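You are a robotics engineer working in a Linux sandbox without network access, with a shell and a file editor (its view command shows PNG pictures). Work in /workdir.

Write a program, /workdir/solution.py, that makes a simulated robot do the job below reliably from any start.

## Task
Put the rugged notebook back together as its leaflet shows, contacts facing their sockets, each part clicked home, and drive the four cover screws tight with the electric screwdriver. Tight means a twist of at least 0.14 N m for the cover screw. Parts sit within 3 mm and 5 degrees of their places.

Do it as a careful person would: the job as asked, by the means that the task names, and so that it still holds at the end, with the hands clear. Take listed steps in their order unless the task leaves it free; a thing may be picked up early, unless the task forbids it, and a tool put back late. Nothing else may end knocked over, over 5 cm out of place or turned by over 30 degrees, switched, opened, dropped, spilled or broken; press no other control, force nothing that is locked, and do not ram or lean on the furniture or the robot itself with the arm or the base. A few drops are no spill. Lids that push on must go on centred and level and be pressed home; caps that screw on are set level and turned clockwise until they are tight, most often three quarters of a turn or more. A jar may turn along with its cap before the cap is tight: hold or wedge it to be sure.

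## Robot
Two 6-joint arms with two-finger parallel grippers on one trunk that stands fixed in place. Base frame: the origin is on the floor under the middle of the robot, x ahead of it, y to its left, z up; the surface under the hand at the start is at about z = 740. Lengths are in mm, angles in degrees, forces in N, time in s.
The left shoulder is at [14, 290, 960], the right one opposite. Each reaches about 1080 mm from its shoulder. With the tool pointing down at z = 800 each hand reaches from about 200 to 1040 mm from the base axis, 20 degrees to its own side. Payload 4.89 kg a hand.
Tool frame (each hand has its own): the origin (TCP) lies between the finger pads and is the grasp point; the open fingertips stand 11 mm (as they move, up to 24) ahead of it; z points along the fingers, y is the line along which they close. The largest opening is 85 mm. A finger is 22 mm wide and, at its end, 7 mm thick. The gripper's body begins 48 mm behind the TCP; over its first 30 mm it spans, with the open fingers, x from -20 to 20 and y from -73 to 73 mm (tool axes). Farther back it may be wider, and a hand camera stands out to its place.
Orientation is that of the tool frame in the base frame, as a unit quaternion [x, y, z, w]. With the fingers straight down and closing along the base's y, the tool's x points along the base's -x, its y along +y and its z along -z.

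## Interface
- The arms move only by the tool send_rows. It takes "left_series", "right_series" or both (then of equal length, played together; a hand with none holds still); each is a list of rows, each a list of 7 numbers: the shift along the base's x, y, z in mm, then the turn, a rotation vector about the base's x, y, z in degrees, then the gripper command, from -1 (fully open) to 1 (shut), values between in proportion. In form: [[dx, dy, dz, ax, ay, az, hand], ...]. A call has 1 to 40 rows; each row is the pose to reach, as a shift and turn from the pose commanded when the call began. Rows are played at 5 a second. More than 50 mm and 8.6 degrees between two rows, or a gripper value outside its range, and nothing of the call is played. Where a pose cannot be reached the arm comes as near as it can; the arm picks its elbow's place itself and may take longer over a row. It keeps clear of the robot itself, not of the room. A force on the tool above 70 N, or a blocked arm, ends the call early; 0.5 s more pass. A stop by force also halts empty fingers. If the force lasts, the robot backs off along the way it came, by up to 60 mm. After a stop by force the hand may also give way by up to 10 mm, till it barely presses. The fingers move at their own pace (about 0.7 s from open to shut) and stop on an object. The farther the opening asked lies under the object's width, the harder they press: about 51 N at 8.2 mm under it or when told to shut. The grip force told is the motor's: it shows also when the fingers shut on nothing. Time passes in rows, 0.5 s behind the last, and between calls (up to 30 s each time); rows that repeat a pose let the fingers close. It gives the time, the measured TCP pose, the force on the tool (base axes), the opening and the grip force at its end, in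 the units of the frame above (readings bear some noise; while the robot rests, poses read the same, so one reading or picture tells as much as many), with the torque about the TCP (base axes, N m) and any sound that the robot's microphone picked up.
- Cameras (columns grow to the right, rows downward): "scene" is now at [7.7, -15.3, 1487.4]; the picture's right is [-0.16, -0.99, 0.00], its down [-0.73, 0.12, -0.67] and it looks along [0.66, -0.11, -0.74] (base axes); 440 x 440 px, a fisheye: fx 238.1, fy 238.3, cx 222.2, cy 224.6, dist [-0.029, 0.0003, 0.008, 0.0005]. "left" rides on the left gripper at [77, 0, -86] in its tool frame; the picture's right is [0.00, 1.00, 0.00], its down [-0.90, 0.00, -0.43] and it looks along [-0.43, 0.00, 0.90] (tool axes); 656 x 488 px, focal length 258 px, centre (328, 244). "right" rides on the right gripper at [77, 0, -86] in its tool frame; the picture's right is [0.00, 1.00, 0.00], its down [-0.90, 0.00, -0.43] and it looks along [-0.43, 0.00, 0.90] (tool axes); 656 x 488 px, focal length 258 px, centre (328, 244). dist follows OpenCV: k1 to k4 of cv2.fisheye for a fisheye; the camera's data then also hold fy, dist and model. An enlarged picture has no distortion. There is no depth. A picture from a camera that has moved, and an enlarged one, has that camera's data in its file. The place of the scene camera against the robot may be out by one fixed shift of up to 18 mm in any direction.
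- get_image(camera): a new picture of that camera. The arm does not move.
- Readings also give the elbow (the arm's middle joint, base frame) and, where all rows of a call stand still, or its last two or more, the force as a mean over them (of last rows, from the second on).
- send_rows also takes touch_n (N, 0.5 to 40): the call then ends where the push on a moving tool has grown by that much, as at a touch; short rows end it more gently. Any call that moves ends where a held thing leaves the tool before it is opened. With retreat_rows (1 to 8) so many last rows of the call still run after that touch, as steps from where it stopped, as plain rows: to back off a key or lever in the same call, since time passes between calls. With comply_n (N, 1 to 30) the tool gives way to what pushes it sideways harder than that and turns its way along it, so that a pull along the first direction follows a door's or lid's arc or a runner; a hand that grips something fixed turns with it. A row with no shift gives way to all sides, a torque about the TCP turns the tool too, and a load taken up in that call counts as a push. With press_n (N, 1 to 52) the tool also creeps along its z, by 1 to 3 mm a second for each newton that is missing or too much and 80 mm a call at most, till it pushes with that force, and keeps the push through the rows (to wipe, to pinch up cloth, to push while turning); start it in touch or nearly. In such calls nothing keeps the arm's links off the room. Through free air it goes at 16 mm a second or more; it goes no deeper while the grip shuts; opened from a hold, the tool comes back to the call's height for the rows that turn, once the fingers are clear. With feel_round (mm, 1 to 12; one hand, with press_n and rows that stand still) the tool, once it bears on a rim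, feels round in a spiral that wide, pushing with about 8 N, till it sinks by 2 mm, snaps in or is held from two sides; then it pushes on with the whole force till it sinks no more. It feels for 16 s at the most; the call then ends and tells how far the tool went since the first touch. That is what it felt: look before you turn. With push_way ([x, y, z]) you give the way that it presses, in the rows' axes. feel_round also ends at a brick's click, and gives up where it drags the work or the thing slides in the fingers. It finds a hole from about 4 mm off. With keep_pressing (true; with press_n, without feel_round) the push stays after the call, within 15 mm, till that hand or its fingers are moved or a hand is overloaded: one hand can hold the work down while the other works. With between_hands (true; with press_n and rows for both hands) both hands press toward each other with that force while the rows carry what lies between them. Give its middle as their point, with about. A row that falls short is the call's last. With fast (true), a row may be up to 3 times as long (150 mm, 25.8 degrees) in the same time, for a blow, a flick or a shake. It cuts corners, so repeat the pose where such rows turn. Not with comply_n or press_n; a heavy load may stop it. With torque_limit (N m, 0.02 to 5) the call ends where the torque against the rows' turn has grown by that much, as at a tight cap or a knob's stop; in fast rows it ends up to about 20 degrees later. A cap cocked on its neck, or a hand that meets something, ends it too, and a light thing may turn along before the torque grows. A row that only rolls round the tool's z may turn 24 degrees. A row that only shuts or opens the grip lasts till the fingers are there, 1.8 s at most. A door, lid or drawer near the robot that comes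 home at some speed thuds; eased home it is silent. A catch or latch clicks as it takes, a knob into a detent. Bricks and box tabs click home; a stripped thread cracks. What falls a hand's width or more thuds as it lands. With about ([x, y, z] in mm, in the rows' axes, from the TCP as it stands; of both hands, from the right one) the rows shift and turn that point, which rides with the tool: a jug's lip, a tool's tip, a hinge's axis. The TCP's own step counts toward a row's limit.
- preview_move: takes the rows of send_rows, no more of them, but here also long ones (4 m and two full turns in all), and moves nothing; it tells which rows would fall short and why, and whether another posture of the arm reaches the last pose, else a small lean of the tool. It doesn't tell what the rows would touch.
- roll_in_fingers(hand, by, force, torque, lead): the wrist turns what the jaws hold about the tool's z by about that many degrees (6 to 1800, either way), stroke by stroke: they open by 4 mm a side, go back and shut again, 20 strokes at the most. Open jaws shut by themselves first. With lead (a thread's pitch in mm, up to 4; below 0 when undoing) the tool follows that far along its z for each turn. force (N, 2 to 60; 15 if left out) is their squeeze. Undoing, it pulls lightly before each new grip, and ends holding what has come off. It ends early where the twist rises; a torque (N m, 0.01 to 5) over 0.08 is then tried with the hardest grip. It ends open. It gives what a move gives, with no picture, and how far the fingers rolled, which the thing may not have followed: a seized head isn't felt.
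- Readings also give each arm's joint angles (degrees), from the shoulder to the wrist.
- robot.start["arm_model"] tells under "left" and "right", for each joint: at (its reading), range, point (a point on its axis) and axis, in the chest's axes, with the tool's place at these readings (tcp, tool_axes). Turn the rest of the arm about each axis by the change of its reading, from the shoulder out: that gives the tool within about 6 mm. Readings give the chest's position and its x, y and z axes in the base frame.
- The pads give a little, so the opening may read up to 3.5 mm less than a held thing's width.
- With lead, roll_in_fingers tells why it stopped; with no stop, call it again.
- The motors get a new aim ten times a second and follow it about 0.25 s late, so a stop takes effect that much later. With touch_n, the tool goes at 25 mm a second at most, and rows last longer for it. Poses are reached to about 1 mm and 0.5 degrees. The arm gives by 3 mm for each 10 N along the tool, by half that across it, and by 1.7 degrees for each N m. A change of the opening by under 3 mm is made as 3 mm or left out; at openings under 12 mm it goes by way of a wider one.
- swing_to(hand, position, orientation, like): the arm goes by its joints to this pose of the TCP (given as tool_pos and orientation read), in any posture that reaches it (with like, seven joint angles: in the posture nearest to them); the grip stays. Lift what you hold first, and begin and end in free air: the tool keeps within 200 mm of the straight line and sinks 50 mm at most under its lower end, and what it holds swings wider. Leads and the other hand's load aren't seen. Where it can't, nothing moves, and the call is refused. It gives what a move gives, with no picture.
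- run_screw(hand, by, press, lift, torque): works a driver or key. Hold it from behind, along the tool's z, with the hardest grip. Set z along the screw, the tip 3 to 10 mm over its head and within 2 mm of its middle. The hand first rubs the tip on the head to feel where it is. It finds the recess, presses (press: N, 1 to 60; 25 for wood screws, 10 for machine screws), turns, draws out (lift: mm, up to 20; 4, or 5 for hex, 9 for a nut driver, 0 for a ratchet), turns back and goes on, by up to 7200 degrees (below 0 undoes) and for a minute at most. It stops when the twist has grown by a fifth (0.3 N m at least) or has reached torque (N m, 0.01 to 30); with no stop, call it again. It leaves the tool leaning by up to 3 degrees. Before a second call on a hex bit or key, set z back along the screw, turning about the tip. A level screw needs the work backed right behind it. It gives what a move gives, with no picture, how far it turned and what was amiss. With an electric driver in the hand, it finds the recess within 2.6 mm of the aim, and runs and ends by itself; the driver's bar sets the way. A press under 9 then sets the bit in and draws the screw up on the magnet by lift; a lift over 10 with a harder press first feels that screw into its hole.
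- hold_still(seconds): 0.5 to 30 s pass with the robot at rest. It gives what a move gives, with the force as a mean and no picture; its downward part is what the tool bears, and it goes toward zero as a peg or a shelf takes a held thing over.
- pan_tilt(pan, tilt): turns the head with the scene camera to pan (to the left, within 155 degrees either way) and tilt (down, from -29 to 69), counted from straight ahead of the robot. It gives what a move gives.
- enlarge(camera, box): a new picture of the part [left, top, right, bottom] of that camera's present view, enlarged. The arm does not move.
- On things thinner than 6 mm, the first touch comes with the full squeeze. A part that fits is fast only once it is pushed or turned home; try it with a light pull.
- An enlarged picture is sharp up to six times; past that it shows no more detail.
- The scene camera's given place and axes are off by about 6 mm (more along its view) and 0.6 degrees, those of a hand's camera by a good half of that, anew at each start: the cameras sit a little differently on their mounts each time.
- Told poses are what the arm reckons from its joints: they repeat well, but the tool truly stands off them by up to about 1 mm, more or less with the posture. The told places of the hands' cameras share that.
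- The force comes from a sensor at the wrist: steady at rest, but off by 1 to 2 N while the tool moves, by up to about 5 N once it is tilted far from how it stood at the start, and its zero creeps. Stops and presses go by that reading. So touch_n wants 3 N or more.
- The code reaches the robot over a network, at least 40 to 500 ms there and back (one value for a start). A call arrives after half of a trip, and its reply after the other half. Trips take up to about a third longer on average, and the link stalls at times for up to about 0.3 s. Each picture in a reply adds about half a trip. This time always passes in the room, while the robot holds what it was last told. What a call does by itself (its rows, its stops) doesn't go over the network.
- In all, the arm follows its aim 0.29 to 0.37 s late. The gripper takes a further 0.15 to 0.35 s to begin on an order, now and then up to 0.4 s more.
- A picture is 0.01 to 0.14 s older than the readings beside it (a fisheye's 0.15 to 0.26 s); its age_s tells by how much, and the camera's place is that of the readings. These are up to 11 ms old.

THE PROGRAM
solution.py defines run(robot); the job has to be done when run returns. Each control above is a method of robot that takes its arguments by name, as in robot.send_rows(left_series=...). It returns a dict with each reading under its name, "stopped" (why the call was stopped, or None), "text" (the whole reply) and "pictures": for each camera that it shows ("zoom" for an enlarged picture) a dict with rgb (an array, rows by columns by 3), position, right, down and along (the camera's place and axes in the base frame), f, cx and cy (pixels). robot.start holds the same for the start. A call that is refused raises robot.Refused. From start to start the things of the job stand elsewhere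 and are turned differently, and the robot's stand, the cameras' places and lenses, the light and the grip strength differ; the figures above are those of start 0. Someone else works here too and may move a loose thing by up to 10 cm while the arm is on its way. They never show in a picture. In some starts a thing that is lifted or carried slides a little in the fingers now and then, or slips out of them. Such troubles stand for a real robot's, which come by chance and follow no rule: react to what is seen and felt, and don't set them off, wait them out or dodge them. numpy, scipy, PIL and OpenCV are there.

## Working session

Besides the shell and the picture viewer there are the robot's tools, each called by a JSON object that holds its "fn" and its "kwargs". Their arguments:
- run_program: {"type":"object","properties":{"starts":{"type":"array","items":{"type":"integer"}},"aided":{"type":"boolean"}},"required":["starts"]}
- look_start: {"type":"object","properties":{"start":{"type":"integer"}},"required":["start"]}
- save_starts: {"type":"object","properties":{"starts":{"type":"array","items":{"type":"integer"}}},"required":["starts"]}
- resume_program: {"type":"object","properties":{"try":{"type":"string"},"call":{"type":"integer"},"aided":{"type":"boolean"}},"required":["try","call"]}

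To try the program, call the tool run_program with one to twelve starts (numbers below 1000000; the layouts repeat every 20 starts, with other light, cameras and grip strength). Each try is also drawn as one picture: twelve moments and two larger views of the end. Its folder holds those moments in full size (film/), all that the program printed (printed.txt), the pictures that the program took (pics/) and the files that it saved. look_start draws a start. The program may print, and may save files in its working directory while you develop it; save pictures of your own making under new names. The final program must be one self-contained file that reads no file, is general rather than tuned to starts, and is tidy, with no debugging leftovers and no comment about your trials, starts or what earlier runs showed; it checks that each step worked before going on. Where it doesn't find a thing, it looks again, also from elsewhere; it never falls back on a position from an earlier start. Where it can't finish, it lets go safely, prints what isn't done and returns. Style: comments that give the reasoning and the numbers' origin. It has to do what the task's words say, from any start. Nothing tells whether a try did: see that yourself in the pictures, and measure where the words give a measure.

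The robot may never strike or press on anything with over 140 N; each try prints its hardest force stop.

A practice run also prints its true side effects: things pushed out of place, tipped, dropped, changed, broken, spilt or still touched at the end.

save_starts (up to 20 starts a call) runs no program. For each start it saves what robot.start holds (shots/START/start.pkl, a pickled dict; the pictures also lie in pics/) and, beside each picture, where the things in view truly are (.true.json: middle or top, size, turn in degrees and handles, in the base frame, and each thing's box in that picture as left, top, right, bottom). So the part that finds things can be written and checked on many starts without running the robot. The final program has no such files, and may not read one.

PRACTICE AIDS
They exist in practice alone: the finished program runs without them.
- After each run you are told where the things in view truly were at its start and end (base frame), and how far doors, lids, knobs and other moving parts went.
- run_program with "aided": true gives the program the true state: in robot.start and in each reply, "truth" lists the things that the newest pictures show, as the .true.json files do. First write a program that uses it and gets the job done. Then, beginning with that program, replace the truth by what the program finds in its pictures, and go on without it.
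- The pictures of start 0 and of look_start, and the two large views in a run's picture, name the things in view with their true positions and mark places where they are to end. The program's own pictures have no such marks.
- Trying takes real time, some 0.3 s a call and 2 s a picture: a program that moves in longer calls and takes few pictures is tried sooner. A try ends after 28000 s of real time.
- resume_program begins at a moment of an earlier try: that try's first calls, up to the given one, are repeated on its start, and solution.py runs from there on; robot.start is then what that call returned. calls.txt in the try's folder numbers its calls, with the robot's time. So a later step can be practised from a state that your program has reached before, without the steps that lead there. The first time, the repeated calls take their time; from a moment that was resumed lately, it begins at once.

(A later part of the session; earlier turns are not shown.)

{"fn": "run_program", "kwargs": {"starts": [11,10,6,15,3,20,21,22,24,25,26,27], "aided": true}}

```text
start 11: the program ran to its end; ended at 589 s after 291 calls; force stops 0; side effects: none; picture: runs/039_start11/film.png
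truly, at the start (base frame, mm): short memory module middle [716.0, 63.0, 756.0], turned -93.0 degrees; tabbed hard disk middle [682.0, 297.0, 749.0], turned -85.0 degrees; flat battery pack middle [430.0, 268.0, 748.0], turned -82.0 degrees; modular optical drive middle [555.0, 272.0, 771.0], turned -175.0 degrees; vented base cover middle [518.0, -396.0, 747.0], turned -92.0 degrees; cover screw middle [695.0, -209.0, 752.0], turned -75.0 degrees; cover screw middle [702.0, -238.0, 752.0], turned -75.0 degrees; cover screw middle [710.0, -267.0, 752.0], turned -75.0 degrees; cover screw middle [718.0, -296.0, 752.0], turned -75.0 degrees; electric cross screwdriver middle [734.0, -78.0, 899.0], turned -87.0 degrees; blue screw stand middle [706.0, -253.0, 745.0], turned -75.0 degrees; way bar (green end pushed in: it drives in; red: o middle [729.0, -78.0, 848.0], slid to 5.0 (shut -5.0, open 5.0); rugged notebook middle [540.0, -70.0, 765.0], turned -90.0 degrees; yellow power plug middle [745.0, -595.0, 745.0], turned -90.0 degrees; electric cross screwdriver shaft middle [735.0, -78.0, 795.0], turned to 0.0 degrees (shut 0.0, open 360.0); foam rib middle [716.0, 63.0, 747.0], turned -93.0 degrees
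truly, at the end (base frame, mm): short memory module middle [488.0, -78.0, 766.0], turned -90.0 degrees; tabbed hard disk middle [490.0, -166.0, 767.0], turned -90.0 degrees; flat battery pack middle [596.0, -136.0, 766.0], turned -90.0 degrees; modular optical drive middle [541.0, 38.0, 772.0], turned 180.0 degrees; vented base cover middle [540.0, -135.0, 784.0], turned -90.0 degrees; cover screw middle [442.0, -218.0, 776.0], turned -93.0 degrees; cover screw middle [638.0, -218.0, 776.0], turned -92.0 degrees; cover screw middle [638.0, -52.0, 776.0], turned -75.0 degrees; boot stick middle [420.0, 510.0, 767.0], turned -90.0 degrees; processor middle [430.0, 610.0, 755.0], turned -90.0 degrees; thumb nut middle [500.0, 550.0, 755.0], turned -90.0 degrees; stick holder middle [420.0, 510.0, 747.0], turned -90.0 degrees; processor rest middle [430.0, 610.0, 746.0], turned -90.0 degrees; cooler fan middle [490.0, 455.0, 748.0], turned -90.0 degrees; long memory module middle [630.0, 572.0, 765.0], turned -90.0 degrees; long memory module middle [630.0, 546.0, 765.0], turned -90.0 degrees
truly, parts that move: way bar (green end pushed in: it drives in; red: o slides from -5 (shut) to 5 (open) mm: 5 at the start, 5 to 5 on the way, 5 at the end; electric cross screwdriver shaft turns from 0 (shut) to 360 (open) degrees: 0 at the start, -8830.6 to 0 on the way, -8830.6 at the end
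The notebook is back together.

start 10: the program ran to its end; ended at 726 s after 377 calls; force stops 0; side effects: none; picture: runs/039_start10/film.png
truly, at the start (base frame, mm): short memory module middle [742.0, 193.0, 756.0], turned -58.0 degrees; tabbed hard disk middle [714.0, 447.0, 749.0], turned -176.0 degrees; flat battery pack middle [419.0, 370.0, 748.0], turned -93.0 degrees; modular optical drive middle [552.0, 319.0, 771.0], turned 165.0 degrees; vented base cover middle [520.0, -297.0, 747.0], turned -88.0 degrees; cover screw middle [707.0, -128.0, 752.0], turned -96.0 degrees; cover screw middle [704.0, -158.0, 752.0], turned -96.0 degrees; cover screw middle [701.0, -188.0, 752.0], turned -96.0 degrees; cover screw middle [698.0, -218.0, 752.0], turned -96.0 degrees; foam block middle [553.0, 321.0, 749.0], turned -105.0 degrees; electric cross screwdriver middle [740.0, -23.0, 899.0], turned -82.0 degrees; way bar (green end pushed in: it drives in; red: o middle [735.0, -24.0, 848.0], slid to 5.0 (shut -5.0, open 5.0); blue screw stand middle [702.0, -173.0, 745.0], turned -96.0 degrees; foam rib middle [742.0, 193.0, 747.0], turned -58.0 degrees; electric cross screwdriver shaft middle [741.0, -23.0, 795.0], turned to 0.0 degrees (shut 0.0, open 360.0); rugged notebook middle [540.0, 30.0, 765.0], turned -90.0 degrees
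truly, at the end (base frame, mm): short memory module middle [488.0, 21.0, 766.0], turned -90.0 degrees; tabbed hard disk middle [490.0, -67.0, 767.0], turned -90.0 degrees; flat battery pack middle [596.0, -37.0, 766.0], turned -90.0 degrees; modular optical drive middle [541.0, 137.0, 772.0], turned -180.0 degrees; vented base cover middle [540.0, -36.0, 784.0], turned -90.0 degrees; cover screw middle [462.0, 101.0, 783.0], turned 138.0 degrees; cover screw middle [442.0, 47.0, 780.0], turned -97.0 degrees; cover screw middle [638.0, 47.0, 780.0], turned -94.0 degrees; cover screw middle [638.0, -119.0, 780.0], turned -98.0 degrees; boot stick middle [420.0, 610.0, 767.0], turned -90.0 degrees; stick holder middle [420.0, 610.0, 747.0], turned -90.0 degrees; cooler fan middle [490.0, 555.0, 748.0], turned -90.0 degrees; thumb nut middle [500.0, 650.0, 755.0], turned -90.0 degrees; processor middle [430.0, 710.0, 755.0], turned -90.0 degrees; thumb nut middle [500.0, 705.0, 755.0], turned -90.0 degrees; processor rest middle [430.0, 710.0, 746.0], turned -90.0 degrees
truly, parts that move: way bar (green end pushed in: it drives in; red: o slides from -5 (shut) to 5 (open) mm: 5 at the start, 5 to 5 on the way, 5 at the end; electric cross screwdriver shaft turns from 0 (shut) to 360 (open) degrees: 0 at the start, 0 to 0 on the way, 0 at the end
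Trouble in fitting the battery: the battery slipped out of the fingers.
Trouble in setting screw 1 in its hole: the screw slipped out of the fingers.
Trouble in setting screw 4 in its hole: the stand is empty and no fallen screw is to be seen.
Trouble in setting screw 4 in its hole: the stand is empty and no fallen screw is to be seen.
Trouble in setting screw 4 in its hole: the stand is empty and no fallen screw is to be seen.
Trouble in setting screw 4 in its hole: the stand is empty and no fallen screw is to be seen.
Trouble in setting screw 4 in its hole: the stand is empty and no fallen screw is to be seen.
Trouble in setting screw 4 in its hole: the stand is empty and no fallen screw is to be seen.
Trouble in setting screw 4 in its hole: the stand is empty and no fallen screw is to be seen.
Trouble in setting screw 4 in its hole: the stand is empty and no fallen screw is to be seen.
Not done: setting screw 4 in its hole; driving the screws and putting the screwdriver back.

start 6: the program ran to its end; ended at 653 s after 325 calls; force stops 0; side effects: none; picture: runs/039_start6/film.png
truly, at the start (base frame, mm): short memory module middle [820.0, 262.0, 756.0], turned -106.0 degrees; tabbed hard disk middle [794.0, 425.0, 749.0], turned 123.0 degrees; flat battery pack middle [536.0, 352.0, 748.0], turned -97.0 degrees; modular optical drive middle [655.0, 332.0, 771.0], turned 180.0 degrees; vented base cover middle [616.0, -271.0, 747.0], turned -179.0 degrees; cover screw middle [807.0, -201.0, 752.0], turned -84.0 degrees; cover screw middle [810.0, -231.0, 752.0], turned -84.0 degrees; cover screw middle [813.0, -260.0, 752.0], turned -84.0 degrees; cover screw middle [816.0, -290.0, 752.0], turned -84.0 degrees; foam rib middle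 [820.0, 262.0, 747.0], turned -106.0 degrees; blue screw stand middle [811.0, -245.0, 745.0], turned -84.0 degrees; electric cross screwdriver middle [838.0, -81.0, 899.0], turned -117.0 degrees; way bar (green end pushed in: it drives in; red: o middle [834.0, -79.0, 848.0], slid to 5.0 (shut -5.0, open 5.0); leaflet middle [993.0, 244.0, 873.0], turned -92.0 degrees; heat sink middle [730.0, 555.0, 760.0], turned -90.0 degrees; electric cross screwdriver shaft middle [839.0, -82.0, 795.0], turned to 0.0 degrees (shut 0.0, open 360.0)
truly, at the end (base frame, mm): short memory module middle [588.0, 22.0, 766.0], turned -90.0 degrees; tabbed hard disk middle [590.0, -66.0, 767.0], turned -90.0 degrees; flat battery pack middle [696.0, -36.0, 766.0], turned -90.0 degrees; modular optical drive middle [641.0, 138.0, 772.0], turned 180.0 degrees; vented base cover middle [640.0, -35.0, 784.0], turned -90.0 degrees; cover screw middle [542.0, -117.0, 776.0], turned -99.0 degrees; stick holder middle [520.0, 610.0, 747.0], turned -90.0 degrees; cooler fan middle [590.0, 555.0, 748.0], turned -90.0 degrees; processor middle [530.0, 710.0, 755.0], turned -90.0 degrees; thumb nut middle [600.0, 650.0, 755.0], turned -90.0 degrees; processor rest middle [530.0, 710.0, 746.0], turned -90.0 degrees; heat sink middle [730.0, 555.0, 760.0], turned -90.0 degrees; long memory module middle [730.0, 646.0, 765.0], turned -90.0 degrees; long memory module middle [730.0, 672.0, 765.0], turned -90.0 degrees; long memory module middle [730.0, 698.0, 765.0], turned -90.0 degrees; yellow power lead middle [740.0, -555.0, 743.0]
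truly, parts that move: way bar (green end pushed in: it drives in; red: o slides from -5 (shut) to 5 (open) mm: 5 at the start, 5 to 5 on the way, 5 at the end; electric cross screwdriver shaft turns from 0 (shut) to 360 (open) degrees: 0 at the start, -8657 to 0 on the way, -8657 at the end
Trouble in fitting the hard disk: the hard disk no longer lies where it was seen.
Trouble in fitting the hard disk: the hard disk slipped out of the fingers.
Trouble in fitting the hard disk: the hard disk slipped out of the fingers.
The notebook is back together.

start 15: the program ran to its end; ended at 614 s after 282 calls; force stops 1, the hardest at 70 N; side effects: none; picture: runs/039_start15/film.png
truly, at the start (base frame, mm): short memory module middle [698.0, 218.0, 756.0], turned -96.0 degrees; tabbed hard disk middle [691.0, 352.0, 749.0], turned -116.0 degrees; flat battery pack middle [444.0, 255.0, 748.0], turned -92.0 degrees; modular optical drive middle [555.0, 282.0, 771.0], turned 180.0 degrees; vented base cover middle [505.0, -321.0, 747.0], turned -94.0 degrees; cover screw middle [729.0, -206.0, 752.0], turned -94.0 degrees; cover screw middle [727.0, -236.0, 752.0], turned -94.0 degrees; cover screw middle [725.0, -266.0, 752.0], turned -94.0 degrees; cover screw middle [722.0, -296.0, 752.0], turned -94.0 degrees; electric cross screwdriver middle [713.0, 7.0, 899.0], turned -91.0 degrees; way bar (green end pushed in: it drives in; red: o middle [709.0, 7.0, 848.0], slid to 5.0 (shut -5.0, open 5.0); foam rib middle [698.0, 218.0, 747.0], turned -96.0 degrees; electric cross screwdriver shaft middle [714.0, 7.0, 795.0], turned to 0.0 degrees (shut 0.0, open 360.0); leaflet middle [877.0, 167.0, 873.0], turned -92.0 degrees; foam block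 middle [555.0, 285.0, 749.0], turned -90.0 degrees; tool block middle [715.0, 7.0, 775.0], turned -91.0 degrees
truly, at the end (base frame, mm): short memory module middle [488.0, -28.0, 766.0], turned -90.0 degrees; tabbed hard disk middle [490.0, -116.0, 767.0], turned -90.0 degrees; flat battery pack middle [596.0, -86.0, 766.0], turned -90.0 degrees; modular optical drive middle [541.0, 88.0, 772.0], turned 180.0 degrees; vented base cover middle [540.0, -85.0, 784.0], turned -90.0 degrees; cover screw middle [442.0, -2.0, 776.0], turned -108.0 degrees; cover screw middle [442.0, -168.0, 776.0], turned -97.0 degrees; cover screw middle [638.0, -168.0, 776.0], turned -95.0 degrees; cover screw middle [638.0, -2.0, 776.0], turned -95.0 degrees; thumb nut middle [500.0, 600.0, 755.0], turned -90.0 degrees; stick holder middle [420.0, 560.0, 747.0], turned -90.0 degrees; processor middle [430.0, 660.0, 755.0], turned -90.0 degrees; cooler fan middle [490.0, 505.0, 748.0], turned -90.0 degrees; processor rest middle [430.0, 660.0, 746.0], turned -90.0 degrees; long memory module middle [630.0, 596.0, 765.0], turned -90.0 degrees; long memory module middle [630.0, 622.0, 765.0], turned -90.0 degrees
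truly, parts that move: way bar (green end pushed in: it drives in; red: o slides from -5 (shut) to 5 (open) mm: 5 at the start, 5 to 5 on the way, 5 at the end; electric cross screwdriver shaft turns from 0 (shut) to 360 (open) degrees: 0 at the start, -8744.9 to 0 on the way, -8744.9 at the end
The notebook is back together.

start 3: the program ran to its end; ended at 582 s after 295 calls; force stops 1, the hardest at 70 N; side effects: none; picture: runs/039_start3/film.png
truly, at the start (base frame, mm): short memory module middle [691.0, 83.0, 756.0], turned -108.0 degrees; tabbed hard disk middle [667.0, 307.0, 749.0], turned -165.0 degrees; flat battery pack middle [371.0, 268.0, 748.0], turned 63.0 degrees; modular optical drive middle [505.0, 232.0, 771.0], turned 180.0 degrees; vented base cover middle [448.0, -401.0, 747.0], turned -13.0 degrees; cover screw middle [716.0, -270.0, 752.0], turned -124.0 degrees; cover screw middle [699.0, -295.0, 752.0], turned -124.0 degrees; cover screw middle [682.0, -320.0, 752.0], turned -124.0 degrees; cover screw middle [665.0, -345.0, 752.0], turned -124.0 degrees; electric cross screwdriver middle [682.0, -81.0, 899.0], turned -94.0 degrees; way bar (green end pushed in: it drives in; red: o middle [677.0, -81.0, 848.0], slid to 5.0 (shut -5.0, open 5.0); foam rib middle [691.0, 83.0, 747.0], turned -108.0 degrees; rugged notebook middle [490.0, -70.0, 765.0], turned -90.0 degrees; electric cross screwdriver shaft middle [682.0, -81.0, 795.0], turned to 0.0 degrees (shut 0.0, open 360.0); blue screw stand middle [690.0, -308.0, 745.0], turned -124.0 degrees; tool block middle [683.0, -81.0, 775.0], turned -94.0 degrees
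truly, at the end (base frame, mm): short memory module middle [437.0, -78.0, 766.0], turned -90.0 degrees; tabbed hard disk middle [439.0, -166.0, 767.0], turned -90.0 degrees; flat battery pack middle [545.0, -136.0, 766.0], turned -90.0 degrees; modular optical drive middle [491.0, 38.0, 772.0], turned 180.0 degrees; vented base cover middle [489.0, -135.0, 784.0], turned -90.0 degrees; cover screw middle [391.0, -218.0, 776.0], turned -140.0 degrees; cover screw middle [587.0, -218.0, 776.0], turned -142.0 degrees; cover screw middle [587.0, -52.0, 776.0], turned -124.0 degrees; cover screw middle [391.0, -52.0, 776.0], turned -124.0 degrees; processor middle [380.0, 610.0, 755.0], turned -90.0 degrees; stick holder middle [370.0, 510.0, 747.0], turned -90.0 degrees; processor rest middle [380.0, 610.0, 746.0], turned -90.0 degrees; cooler fan middle [440.0, 455.0, 748.0], turned -90.0 degrees; long memory module middle [580.0, 572.0, 765.0], turned -90.0 degrees; long memory module middle [580.0, 546.0, 765.0], turned -90.0 degrees; long memory module middle [580.0, 598.0, 765.0], turned -90.0 degrees
truly, parts that move: way bar (green end pushed in: it drives in; red: o slides from -5 (shut) to 5 (open) mm: 5 at the start, 5 to 5 on the way, 5 at the end; electric cross screwdriver shaft turns from 0 (shut) to 360 (open) degrees: 0 at the start, -8787.6 to 0 on the way, -8787.6 at the end
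Trouble in fitting the hard disk: the hard disk slipped out of the fingers.
The notebook is back together.

start 20: the program ran to its end; ended at 554 s after 281 calls; force stops 0; side effects: none; picture: runs/039_start20/film.png
truly, at the start (base frame, mm): short memory module middle [841.0, 93.0, 756.0], turned -94.0 degrees; tabbed hard disk middle [832.0, 223.0, 749.0], turned -82.0 degrees; flat battery pack middle [549.0, 237.0, 748.0], turned -91.0 degrees; modular optical drive middle [686.0, 190.0, 771.0], turned 160.0 degrees; vented base cover middle [641.0, -426.0, 747.0], turned -86.0 degrees; cover screw middle [850.0, -367.0, 752.0], turned -88.0 degrees; cover screw middle [851.0, -397.0, 752.0], turned -88.0 degrees; foam rib middle [841.0, 93.0, 747.0], turned -94.0 degrees; cooler fan middle [640.0, 405.0, 748.0], turned -90.0 degrees; rugged notebook middle [690.0, -120.0, 765.0], turned -90.0 degrees; heat sink middle [780.0, 405.0, 760.0], turned -90.0 degrees; boot stick middle [570.0, 460.0, 767.0], turned -90.0 degrees; leaflet middle [1023.0, 159.0, 873.0], turned -96.0 degrees; electric cross screwdriver middle [875.0, -170.0, 899.0], turned -88.0 degrees; stick holder middle [570.0, 460.0, 747.0], turned -90.0 degrees; blue screw stand middle [851.0, -412.0, 745.0], turned -88.0 degrees
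truly, at the end (base frame, mm): short memory module middle [637.0, -128.0, 766.0], turned -90.0 degrees; tabbed hard disk middle [639.0, -216.0, 767.0], turned -90.0 degrees; flat battery pack middle [745.0, -186.0, 766.0], turned -90.0 degrees; modular optical drive middle [690.0, -12.0, 772.0], turned 180.0 degrees; vented base cover middle [689.0, -185.0, 784.0], turned -90.0 degrees; cover screw middle [591.0, -102.0, 776.0], turned -87.0 degrees; cover screw middle [787.0, -268.0, 776.0], turned -102.0 degrees; boot stick middle [570.0, 460.0, 767.0], turned -90.0 degrees; processor middle [580.0, 560.0, 755.0], turned -90.0 degrees; processor rest middle [580.0, 560.0, 746.0], turned -90.0 degrees; stick holder middle [570.0, 460.0, 747.0], turned -90.0 degrees; thumb nut middle [650.0, 555.0, 755.0], turned -90.0 degrees; thumb nut middle [650.0, 500.0, 755.0], turned -90.0 degrees; cooler fan middle [640.0, 405.0, 748.0], turned -90.0 degrees; long memory module middle [780.0, 548.0, 765.0], turned -90.0 degrees; long memory module middle [780.0, 574.0, 765.0], turned -90.0 degrees
truly, parts that move: way bar (green end pushed in: it drives in; red: o slides from -5 (shut) to 5 (open) mm: 5 at the start, 5 to 5 on the way, 5 at the end; electric cross screwdriver shaft turns from 0 (shut) to 360 (open) degrees: 0 at the start, -9095.1 to 0 on the way, -9095.1 at the end
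The notebook is back together.

start 21: the program ran to its end; ended at 646 s after 310 calls; force stops 0; side effects: none; picture: runs/039_start21/film.png
truly, at the start (base frame, mm): short memory module middle [793.0, 285.0, 756.0], turned -75.0 degrees; tabbed hard disk middle [745.0, 421.0, 749.0], turned -95.0 degrees; flat battery pack middle [489.0, 392.0, 748.0], turned -83.0 degrees; modular optical drive middle [618.0, 421.0, 771.0], turned -179.0 degrees; vented base cover middle [536.0, -219.0, 747.0], turned -91.0 degrees; cover screw middle [681.0, -201.0, 752.0], turned -90.0 degrees; cover screw middle [681.0, -231.0, 752.0], turned -90.0 degrees; cover screw middle [681.0, -261.0, 752.0], turned -90.0 degrees; cover screw middle [682.0, -291.0, 752.0], turned -90.0 degrees; blue screw stand middle [681.0, -246.0, 745.0], turned -90.0 degrees; electric cross screwdriver middle [790.0, 90.0, 899.0], turned -79.0 degrees; yellow power lead middle [690.0, -505.0, 743.0]; foam rib middle [793.0, 285.0, 747.0], turned -75.0 degrees; way bar (green end pushed in: it drives in; red: o middle [786.0, 89.0, 848.0], slid to 5.0 (shut -5.0, open 5.0); leaflet middle [953.0, 291.0, 873.0], turned -90.0 degrees; heat sink middle [680.0, 605.0, 760.0], turned -90.0 degrees
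truly, at the end (base frame, mm): short memory module middle [538.0, 72.0, 766.0], turned -90.0 degrees; tabbed hard disk middle [540.0, -16.0, 767.0], turned -90.0 degrees; flat battery pack middle [646.0, 14.0, 766.0], turned -90.0 degrees; modular optical drive middle [591.0, 188.0, 772.0], turned 180.0 degrees; vented base cover middle [590.0, 15.0, 784.0], turned -90.0 degrees; boot stick middle [470.0, 660.0, 767.0], turned -90.0 degrees; stick holder middle [470.0, 660.0, 747.0], turned -90.0 degrees; cooler fan middle [540.0, 605.0, 748.0], turned -90.0 degrees; thumb nut middle [550.0, 700.0, 755.0], turned -90.0 degrees; processor middle [480.0, 760.0, 755.0], turned -90.0 degrees; processor rest middle [480.0, 760.0, 746.0], turned -90.0 degrees; thumb nut middle [550.0, 755.0, 755.0], turned -90.0 degrees; foam block middle [618.0, 424.0, 749.0], turned -89.0 degrees; heat sink middle [680.0, 605.0, 760.0], turned -90.0 degrees; long memory module middle [680.0, 696.0, 765.0], turned -90.0 degrees; yellow power lead middle [690.0, -505.0, 743.0]
truly, parts that move: way bar (green end pushed in: it drives in; red: o slides from -5 (shut) to 5 (open) mm: 5 at the start, 5 to 5 on the way, 5 at the end; electric cross screwdriver shaft turns from 0 (shut) to 360 (open) degrees: 0 at the start, -8752.2 to 0 on the way, -8752.2 at the end
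Trouble in fitting the hard disk: the hard disk slipped out of the fingers.
Trouble in fitting the base cover: the base cover slipped out of the fingers.
The notebook is back together.

start 22: the program ran to its end; ended at 571 s after 281 calls; force stops 0; side effects: none; picture: runs/039_start22/film.png
truly, at the start (base frame, mm): short memory module middle [864.0, 134.0, 756.0], turned -80.0 degrees; tabbed hard disk middle [850.0, 291.0, 749.0], turned -9.0 degrees; flat battery pack middle [588.0, 169.0, 748.0], turned -86.0 degrees; modular optical drive middle [705.0, 182.0, 771.0], turned -180.0 degrees; vented base cover middle [664.0, -412.0, 747.0], turned -91.0 degrees; rugged notebook middle [690.0, -120.0, 765.0], turned -90.0 degrees; foam block middle [705.0, 185.0, 749.0], turned -90.0 degrees; electric cross screwdriver middle [874.0, -126.0, 899.0], turned -88.0 degrees; way bar (green end pushed in: it drives in; red: o middle [869.0, -126.0, 848.0], slid to 5.0 (shut -5.0, open 5.0); blue screw stand middle [814.0, -402.0, 745.0], turned -88.0 degrees
truly, at the end (base frame, mm): short memory module middle [638.0, -128.0, 766.0], turned -90.0 degrees; tabbed hard disk middle [640.0, -216.0, 767.0], turned -90.0 degrees; flat battery pack middle [746.0, -186.0, 766.0], turned -90.0 degrees; modular optical drive middle [691.0, -12.0, 772.0], turned 180.0 degrees; vented base cover middle [690.0, -185.0, 784.0], turned -90.0 degrees; cover screw middle [592.0, -102.0, 776.0], turned -86.0 degrees; boot stick middle [570.0, 460.0, 767.0], turned -90.0 degrees; processor middle [580.0, 560.0, 755.0], turned -90.0 degrees; processor rest middle [580.0, 560.0, 746.0], turned -90.0 degrees; stick holder middle [570.0, 460.0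, 747.0], turned -90.0 degrees; thumb nut middle [650.0, 555.0, 755.0], turned -90.0 degrees; thumb nut middle [650.0, 500.0, 755.0], turned -90.0 degrees; cooler fan middle [640.0, 405.0, 748.0], turned -90.0 degrees; long memory module middle [780.0, 548.0, 765.0], turned -90.0 degrees; long memory module middle [780.0, 574.0, 765.0], turned -90.0 degrees
truly, parts that move: way bar (green end pushed in: it drives in; red: o slides from -5 (shut) to 5 (open) mm: 5 at the start, 5 to 5 on the way, 5 at the end; electric cross screwdriver shaft turns from 0 (shut) to 360 (open) degrees: 0 at the start, -8735.6 to 0 on the way, -8735.6 at the end
The notebook is back together.

start 24: the program ran to its end; ended at 629 s after 293 calls; force stops 0; side effects: none; picture: runs/039_start24/film.png
truly, at the start (base frame, mm): short memory module middle [848.0, 222.0, 756.0], turned -73.0 degrees; tabbed hard disk middle [763.0, 394.0, 749.0], turned -176.0 degrees; flat battery pack middle [584.0, 313.0, 748.0], turned -95.0 degrees; modular optical drive middle [710.0, 252.0, 771.0], turned 178.0 degrees; vented base cover middle [653.0, -355.0, 747.0], turned -25.0 degrees; cover screw middle [880.0, -186.0, 752.0], turned -99.0 degrees; cover screw middle [875.0, -216.0, 752.0], turned -99.0 degrees; cover screw middle [871.0, -246.0, 752.0], turned -99.0 degrees; cover screw middle [866.0, -275.0, 752.0], turned -99.0 degrees; foam rib middle [848.0, 222.0, 747.0], turned -73.0 degrees; cooler fan middle [640.0, 505.0, 748.0], turned -90.0 degrees; heat sink middle [780.0, 505.0, 760.0], turned -90.0 degrees; boot stick middle [570.0, 560.0, 767.0], turned -90.0 degrees; stick holder middle [570.0, 560.0, 747.0], turned -90.0 degrees; rugged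 notebook middle [690.0, -20.0, 765.0], turned -90.0 degrees; thumb nut middle [650.0, 600.0, 755.0], turned -90.0 degrees
truly, at the end (base frame, mm): short memory module middle [638.0, -28.0, 766.0], turned -90.0 degrees; tabbed hard disk middle [640.0, -116.0, 767.0], turned -90.0 degrees; flat battery pack middle [746.0, -87.0, 766.0], turned -90.0 degrees; modular optical drive middle [691.0, 87.0, 772.0], turned 180.0 degrees; vented base cover middle [690.0, -85.0, 784.0], turned -90.0 degrees; cover screw middle [592.0, -2.0, 776.0], turned -101.0 degrees; cover screw middle [788.0, -3.0, 776.0], turned -100.0 degrees; cover screw middle [592.0, -168.0, 776.0], turned -102.0 degrees; cover screw middle [788.0, -169.0, 776.0], turned -101.0 degrees; boot stick middle [570.0, 560.0, 767.0], turned -90.0 degrees; stick holder middle [570.0, 560.0, 747.0], turned -90.0 degrees; processor middle [580.0, 660.0, 755.0], turned -90.0 degrees; processor rest middle [580.0, 660.0, 746.0], turned -90.0 degrees; thumb nut middle [650.0, 600.0, 755.0], turned -90.0 degrees; cooler fan middle [640.0, 505.0, 748.0], turned -90.0 degrees; thumb nut middle [650.0, 655.0, 755.0], turned -90.0 degrees
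truly, parts that move: way bar (green end pushed in: it drives in; red: o slides from -5 (shut) to 5 (open) mm: 5 at the start, 5 to 5 on the way, 5 at the end; electric cross screwdriver shaft turns from 0 (shut) to 360 (open) degrees: 0 at the start, -8838.3 to 0 on the way, -8838.3 at the end
Trouble in fitting the battery: the fingers came down on something beside the battery.
The notebook is back together.

start 25: the program ran to its end; ended at 601 s after 312 calls; force stops 0; side effects: none; picture: runs/039_start25/film.png
truly, at the start (base frame, mm): short memory module middle [799.0, 294.0, 756.0], turned -104.0 degrees; tabbed hard disk middle [806.0, 483.0, 749.0], turned -121.0 degrees; flat battery pack middle [525.0, 382.0, 748.0], turned -99.0 degrees; modular optical drive middle [653.0, 370.0, 771.0], turned -177.0 degrees; vented base cover middle [564.0, -231.0, 747.0], turned 177.0 degrees; rugged notebook middle [640.0, 80.0, 765.0], turned -90.0 degrees; electric cross screwdriver middle [836.0, 46.0, 899.0], turned -82.0 degrees; way bar (green end pushed in: it drives in; red: o middle [831.0, 45.0, 848.0], slid to 5.0 (shut -5.0, open 5.0); electric cross screwdriver shaft middle [836.0, 46.0, 795.0], turned to 0.0 degrees (shut 0.0, open 360.0); tool block middle [837.0, 46.0, 775.0], turned -82.0 degrees; foam rib middle [799.0, 294.0, 747.0], turned -104.0 degrees; blue screw stand middle [896.0, -90.0, 745.0], turned -90.0 degrees
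truly, at the end (base frame, mm): short memory module middle [588.0, 73.0, 766.0], turned -90.0 degrees; flat battery pack middle [696.0, 15.0, 766.0], turned -90.0 degrees; modular optical drive middle [641.0, 189.0, 772.0], turned 180.0 degrees; vented base cover middle [640.0, 16.0, 784.0], turned -90.0 degrees; boot stick middle [520.0, 660.0, 767.0], turned -90.0 degrees; stick holder middle [520.0, 660.0, 747.0], turned -90.0 degrees; cooler fan middle [590.0, 605.0, 748.0], turned -90.0 degrees; thumb nut middle [600.0, 700.0, 755.0], turned -90.0 degrees; processor middle [530.0, 760.0, 755.0], turned -90.0 degrees; processor rest middle [530.0, 760.0, 746.0], turned -90.0 degrees; thumb nut middle [600.0, 755.0, 755.0], turned -90.0 degrees; foam block middle [653.0, 372.0, 749.0], turned -87.0 degrees; heat sink middle [730.0, 605.0, 760.0], turned -90.0 degrees; long memory module middle [730.0, 696.0, 765.0], turned -90.0 degrees; yellow power lead middle [740.0, -505.0, 743.0]; long memory module middle [730.0, 722.0, 765.0], turned -90.0 degrees
truly, parts that move: way bar (green end pushed in: it drives in; red: o slides from -5 (shut) to 5 (open) mm: 5 at the start, 5 to 5 on the way, 5 at the end; electric cross screwdriver shaft turns from 0 (shut) to 360 (open) degrees: 0 at the start, -8752.4 to 0 on the way, -8752.4 at the end
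Trouble in fitting the hard disk: the hard disk slipped out of the fingers.
Trouble in fitting the base cover: the base cover slipped out of the fingers.
The notebook is back together.

start 26: the program ran to its end; ended at 621 s after 292 calls; force stops 0; side effects: none; picture: runs/039_start26/film.png
truly, at the start (base frame, mm): short memory module middle [820.0, 262.0, 756.0], turned -106.0 degrees; tabbed hard disk middle [794.0, 425.0, 749.0], turned 123.0 degrees; flat battery pack middle [536.0, 352.0, 748.0], turned -97.0 degrees; modular optical drive middle [655.0, 332.0, 771.0], turned 180.0 degrees; vented base cover middle [616.0, -271.0, 747.0], turned -179.0 degrees; cover screw middle [807.0, -201.0, 752.0], turned -84.0 degrees; cover screw middle [810.0, -231.0, 752.0], turned -84.0 degrees; cover screw middle [813.0, -260.0, 752.0], turned -84.0 degrees; cover screw middle [816.0, -290.0, 752.0], turned -84.0 degrees; electric cross screwdriver middle [838.0, -81.0, 899.0], turned -117.0 degrees; blue screw stand middle [811.0, -245.0, 745.0], turned -84.0 degrees; way bar (green end pushed in: it drives in; red: o middle [834.0, -79.0, 848.0], slid to 5.0 (shut -5.0, open 5.0); tool block middle [839.0, -82.0, 775.0], turned -117.0 degrees; yellow power plug middle [845.0, -495.0, 745.0], turned -90.0 degrees; rugged notebook middle [640.0, 30.0, 765.0], turned -90.0 degrees; yellow power lead middle [740.0, -555.0, 743.0]
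truly, at the end (base frame, mm): short memory module middle [588.0, 22.0, 766.0], turned -90.0 degrees; tabbed hard disk middle [590.0, -66.0, 767.0], turned -90.0 degrees; flat battery pack middle [696.0, -36.0, 766.0], turned -90.0 degrees; modular optical drive middle [641.0, 138.0, 772.0], turned -180.0 degrees; vented base cover middle [640.0, -35.0, 784.0], turned -90.0 degrees; cover screw middle [542.0, -118.0, 776.0], turned -82.0 degrees; boot stick middle [520.0, 610.0, 767.0], turned -90.0 degrees; stick holder middle [520.0, 610.0, 747.0], turned -90.0 degrees; cooler fan middle [590.0, 555.0, 748.0], turned -90.0 degrees; processor middle [530.0, 710.0, 755.0], turned -90.0 degrees; thumb nut middle [600.0, 650.0, 755.0], turned -90.0 degrees; processor rest middle [530.0, 710.0, 746.0], turned -90.0 degrees; thumb nut middle [600.0, 705.0, 755.0], turned -90.0 degrees; heat sink middle [730.0, 555.0, 760.0], turned -90.0 degrees; long memory module middle [730.0, 646.0, 765.0], turned -90.0 degrees; long memory module middle [730.0, 672.0, 765.0], turned -90.0 degrees
truly, parts that move: way bar (green end pushed in: it drives in; red: o slides from -5 (shut) to 5 (open) mm: 5 at the start, 5 to 5 on the way, 5 at the end; electric cross screwdriver shaft turns from 0 (shut) to 360 (open) degrees: 0 at the start, 0 to 0 on the way, 0 at the end
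Trouble in fitting the hard disk: the hard disk no longer lies where it was seen.
The notebook is back together.

start 27: the program ran to its end; ended at 688 s after 291 calls; force stops 0; side effects: none; picture: runs/039_start27/film.png
truly, at the start (base frame, mm): short memory module middle [673.0, 323.0, 756.0], turned -70.0 degrees; tabbed hard disk middle [642.0, 462.0, 749.0], turned -97.0 degrees; flat battery pack middle [381.0, 441.0, 748.0], turned 89.0 degrees; modular optical drive middle [498.0, 405.0, 771.0], turned -173.0 degrees; vented base cover middle [442.0, -250.0, 747.0], turned -12.0 degrees; cover screw middle [647.0, -184.0, 752.0], turned -105.0 degrees; electric cross screwdriver middle [674.0, 103.0, 899.0], turned -90.0 degrees; way bar (green end pushed in: it drives in; red: o middle [670.0, 103.0, 848.0], slid to 5.0 (shut -5.0, open 5.0); blue screw stand middle [658.0, -140.0, 745.0], turned -105.0 degrees; electric cross screwdriver shaft middle [675.0, 103.0, 795.0], turned to 0.0 degrees (shut 0.0, open 360.0); rugged notebook middle [490.0, 80.0, 765.0], turned -90.0 degrees; tool block middle [676.0, 103.0, 775.0], turned -90.0 degrees; foam rib middle [673.0, 323.0, 747.0], turned -70.0 degrees; yellow power plug middle [695.0, -445.0, 745.0], turned -90.0 degrees; leaflet middle [834.0, 267.0, 873.0], turned -91.0 degrees; yellow power lead middle [590.0, -505.0, 743.0]
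truly, at the end (base frame, mm): short memory module middle [438.0, 72.0, 766.0], turned -90.0 degrees; tabbed hard disk middle [440.0, -16.0, 767.0], turned -90.0 degrees; flat battery pack middle [546.0, 14.0, 766.0], turned -90.0 degrees; modular optical drive middle [491.0, 188.0, 772.0], turned -180.0 degrees; vented base cover middle [490.0, 15.0, 784.0], turned -90.0 degrees; cover screw middle [588.0, -68.0, 776.0], turned -105.0 degrees; cover screw middle [588.0, 98.0, 776.0], turned -121.0 degrees; boot stick middle [370.0, 660.0, 767.0], turned -90.0 degrees; cooler fan middle [440.0, 605.0, 748.0], turned -90.0 degrees; thumb nut middle [450.0, 700.0, 755.0], turned -90.0 degrees; stick holder middle [370.0, 660.0, 747.0], turned -90.0 degrees; heat sink middle [580.0, 605.0, 760.0], turned -90.0 degrees; foam block middle [498.0, 408.0, 749.0], turned -83.0 degrees; long memory module middle [580.0, 696.0, 765.0], turned -90.0 degrees; yellow power lead middle [590.0, -505.0, 743.0]; long memory module middle [580.0, 722.0, 765.0], turned -90.0 degrees
truly, parts that move: way bar (green end pushed in: it drives in; red: o slides from -5 (shut) to 5 (open) mm: 5 at the start, 5 to 5 on the way, 5 at the end; electric cross screwdriver shaft turns from 0 (shut) to 360 (open) degrees: 0 at the start, -8754.2 to 0 on the way, -8754.2 at the end
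Trouble in fitting the battery: the fingers came down on something beside the battery.
The notebook is back together.
```

```bash
cd /workdir; ls; ls dev dev/src dev/x; wc -l dev/src/*.py; python3 dev/st.py 039
```

```text
dev
pics
runs
shots
solution.py
start0
dev:
__pycache__
ba.py
ba2.py
build.py
cal.pkl
cam.py
crop.py
drops.py
dv.py
ed.py
lay.py
lg.sh
lib.py
mont.py
obs.pkl
refine.py
rv.py
sil.py
src
src_031
src_033
st.py
sv.py
t_cal.py
tail.py
x

dev/src:
a_geom.py
b_vision.py
c_models.py
d_arm.py
e_bench.py
f_job.py

dev/x:
drop_data.py
drop_screw.py
   68 dev/src/a_geom.py
  322 dev/src/b_vision.py
  128 dev/src/c_models.py
  226 dev/src/d_arm.py
  262 dev/src/e_bench.py
  450 dev/src/f_job.py
 1456 total
3 END t 581 38/38/38/10/25 2#71:the hard disk slipped out of the fingers. | 8#236:LIMIT
6 END t 653 38/38/38/38/38 2#66:the hard disk no longer lies where it was seen. | 2#83:the hard disk slipped out of the fingers. | 2#97:the hard disk slipped out of the fingers. | 10#311:grip s0.93 [-0.2, 0.0, -3.0, 0.2, 0.2, -0.4] | 10#318:grip s0.80 [-0.2, -0.3, -7.7, -0.1, 0.6, -0.3]
10 END t 726 52/25/25/38/38 3#93:the battery slipped out of the fingers. | 6#192:the screw slipped out of the fingers. | 9#263:the stand is empty and no fallen screw is to be seen. | 9#279:the stand is empty and no fallen screw is to be seen. | 9#295:the stand is empty and no fallen screw is to be seen. | 9#311:the stand is empty and no fallen screw is to be seen. | 9#327:the stand is empty and no fallen screw is to be seen. | 9#343:the stand is empty and no fallen screw is to be seen. | 9#359:the stand is empty and no fallen screw is to be seen. | 9#375:the stand is empty and no fallen screw is to be seen. | 9#377:setting screw 4 in its hole; driving the screws and putting 
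11 END t 588 38/38/25/25/38 
15 END t 613 38/25/38/38/38 4#128:LIMIT
20 END t 554 52/38/25/25/38 
21 END t 645 52/25/38/25/25 2#75:the hard disk slipped out of the fingers. | 2#97:grip s0.91 [-0.8, -0.1, 0.8, -0.1, -3.0, 0.1] | 5#174:the base cover slipped out of the fingers. | 10#305:grip s0.94 [-0.1, -0.3, -6.2, 0.2, 0.0, -0.2]
22 END t 570 38/38/38/25/38 
24 END t 629 52/25/38/25/38 3#92:the fingers came down on something beside the battery.
25 END t 601 52/38/25/25/38 2#69:the hard disk slipped out of the fingers. | 5#159:the base cover slipped out of the fingers.
26 END t 621 52/38/38/25/25 2#67:the hard disk no longer lies where it was seen.
27 END t 687 52/38/38/25/38 3#90:the fingers came down on something beside the battery.
```

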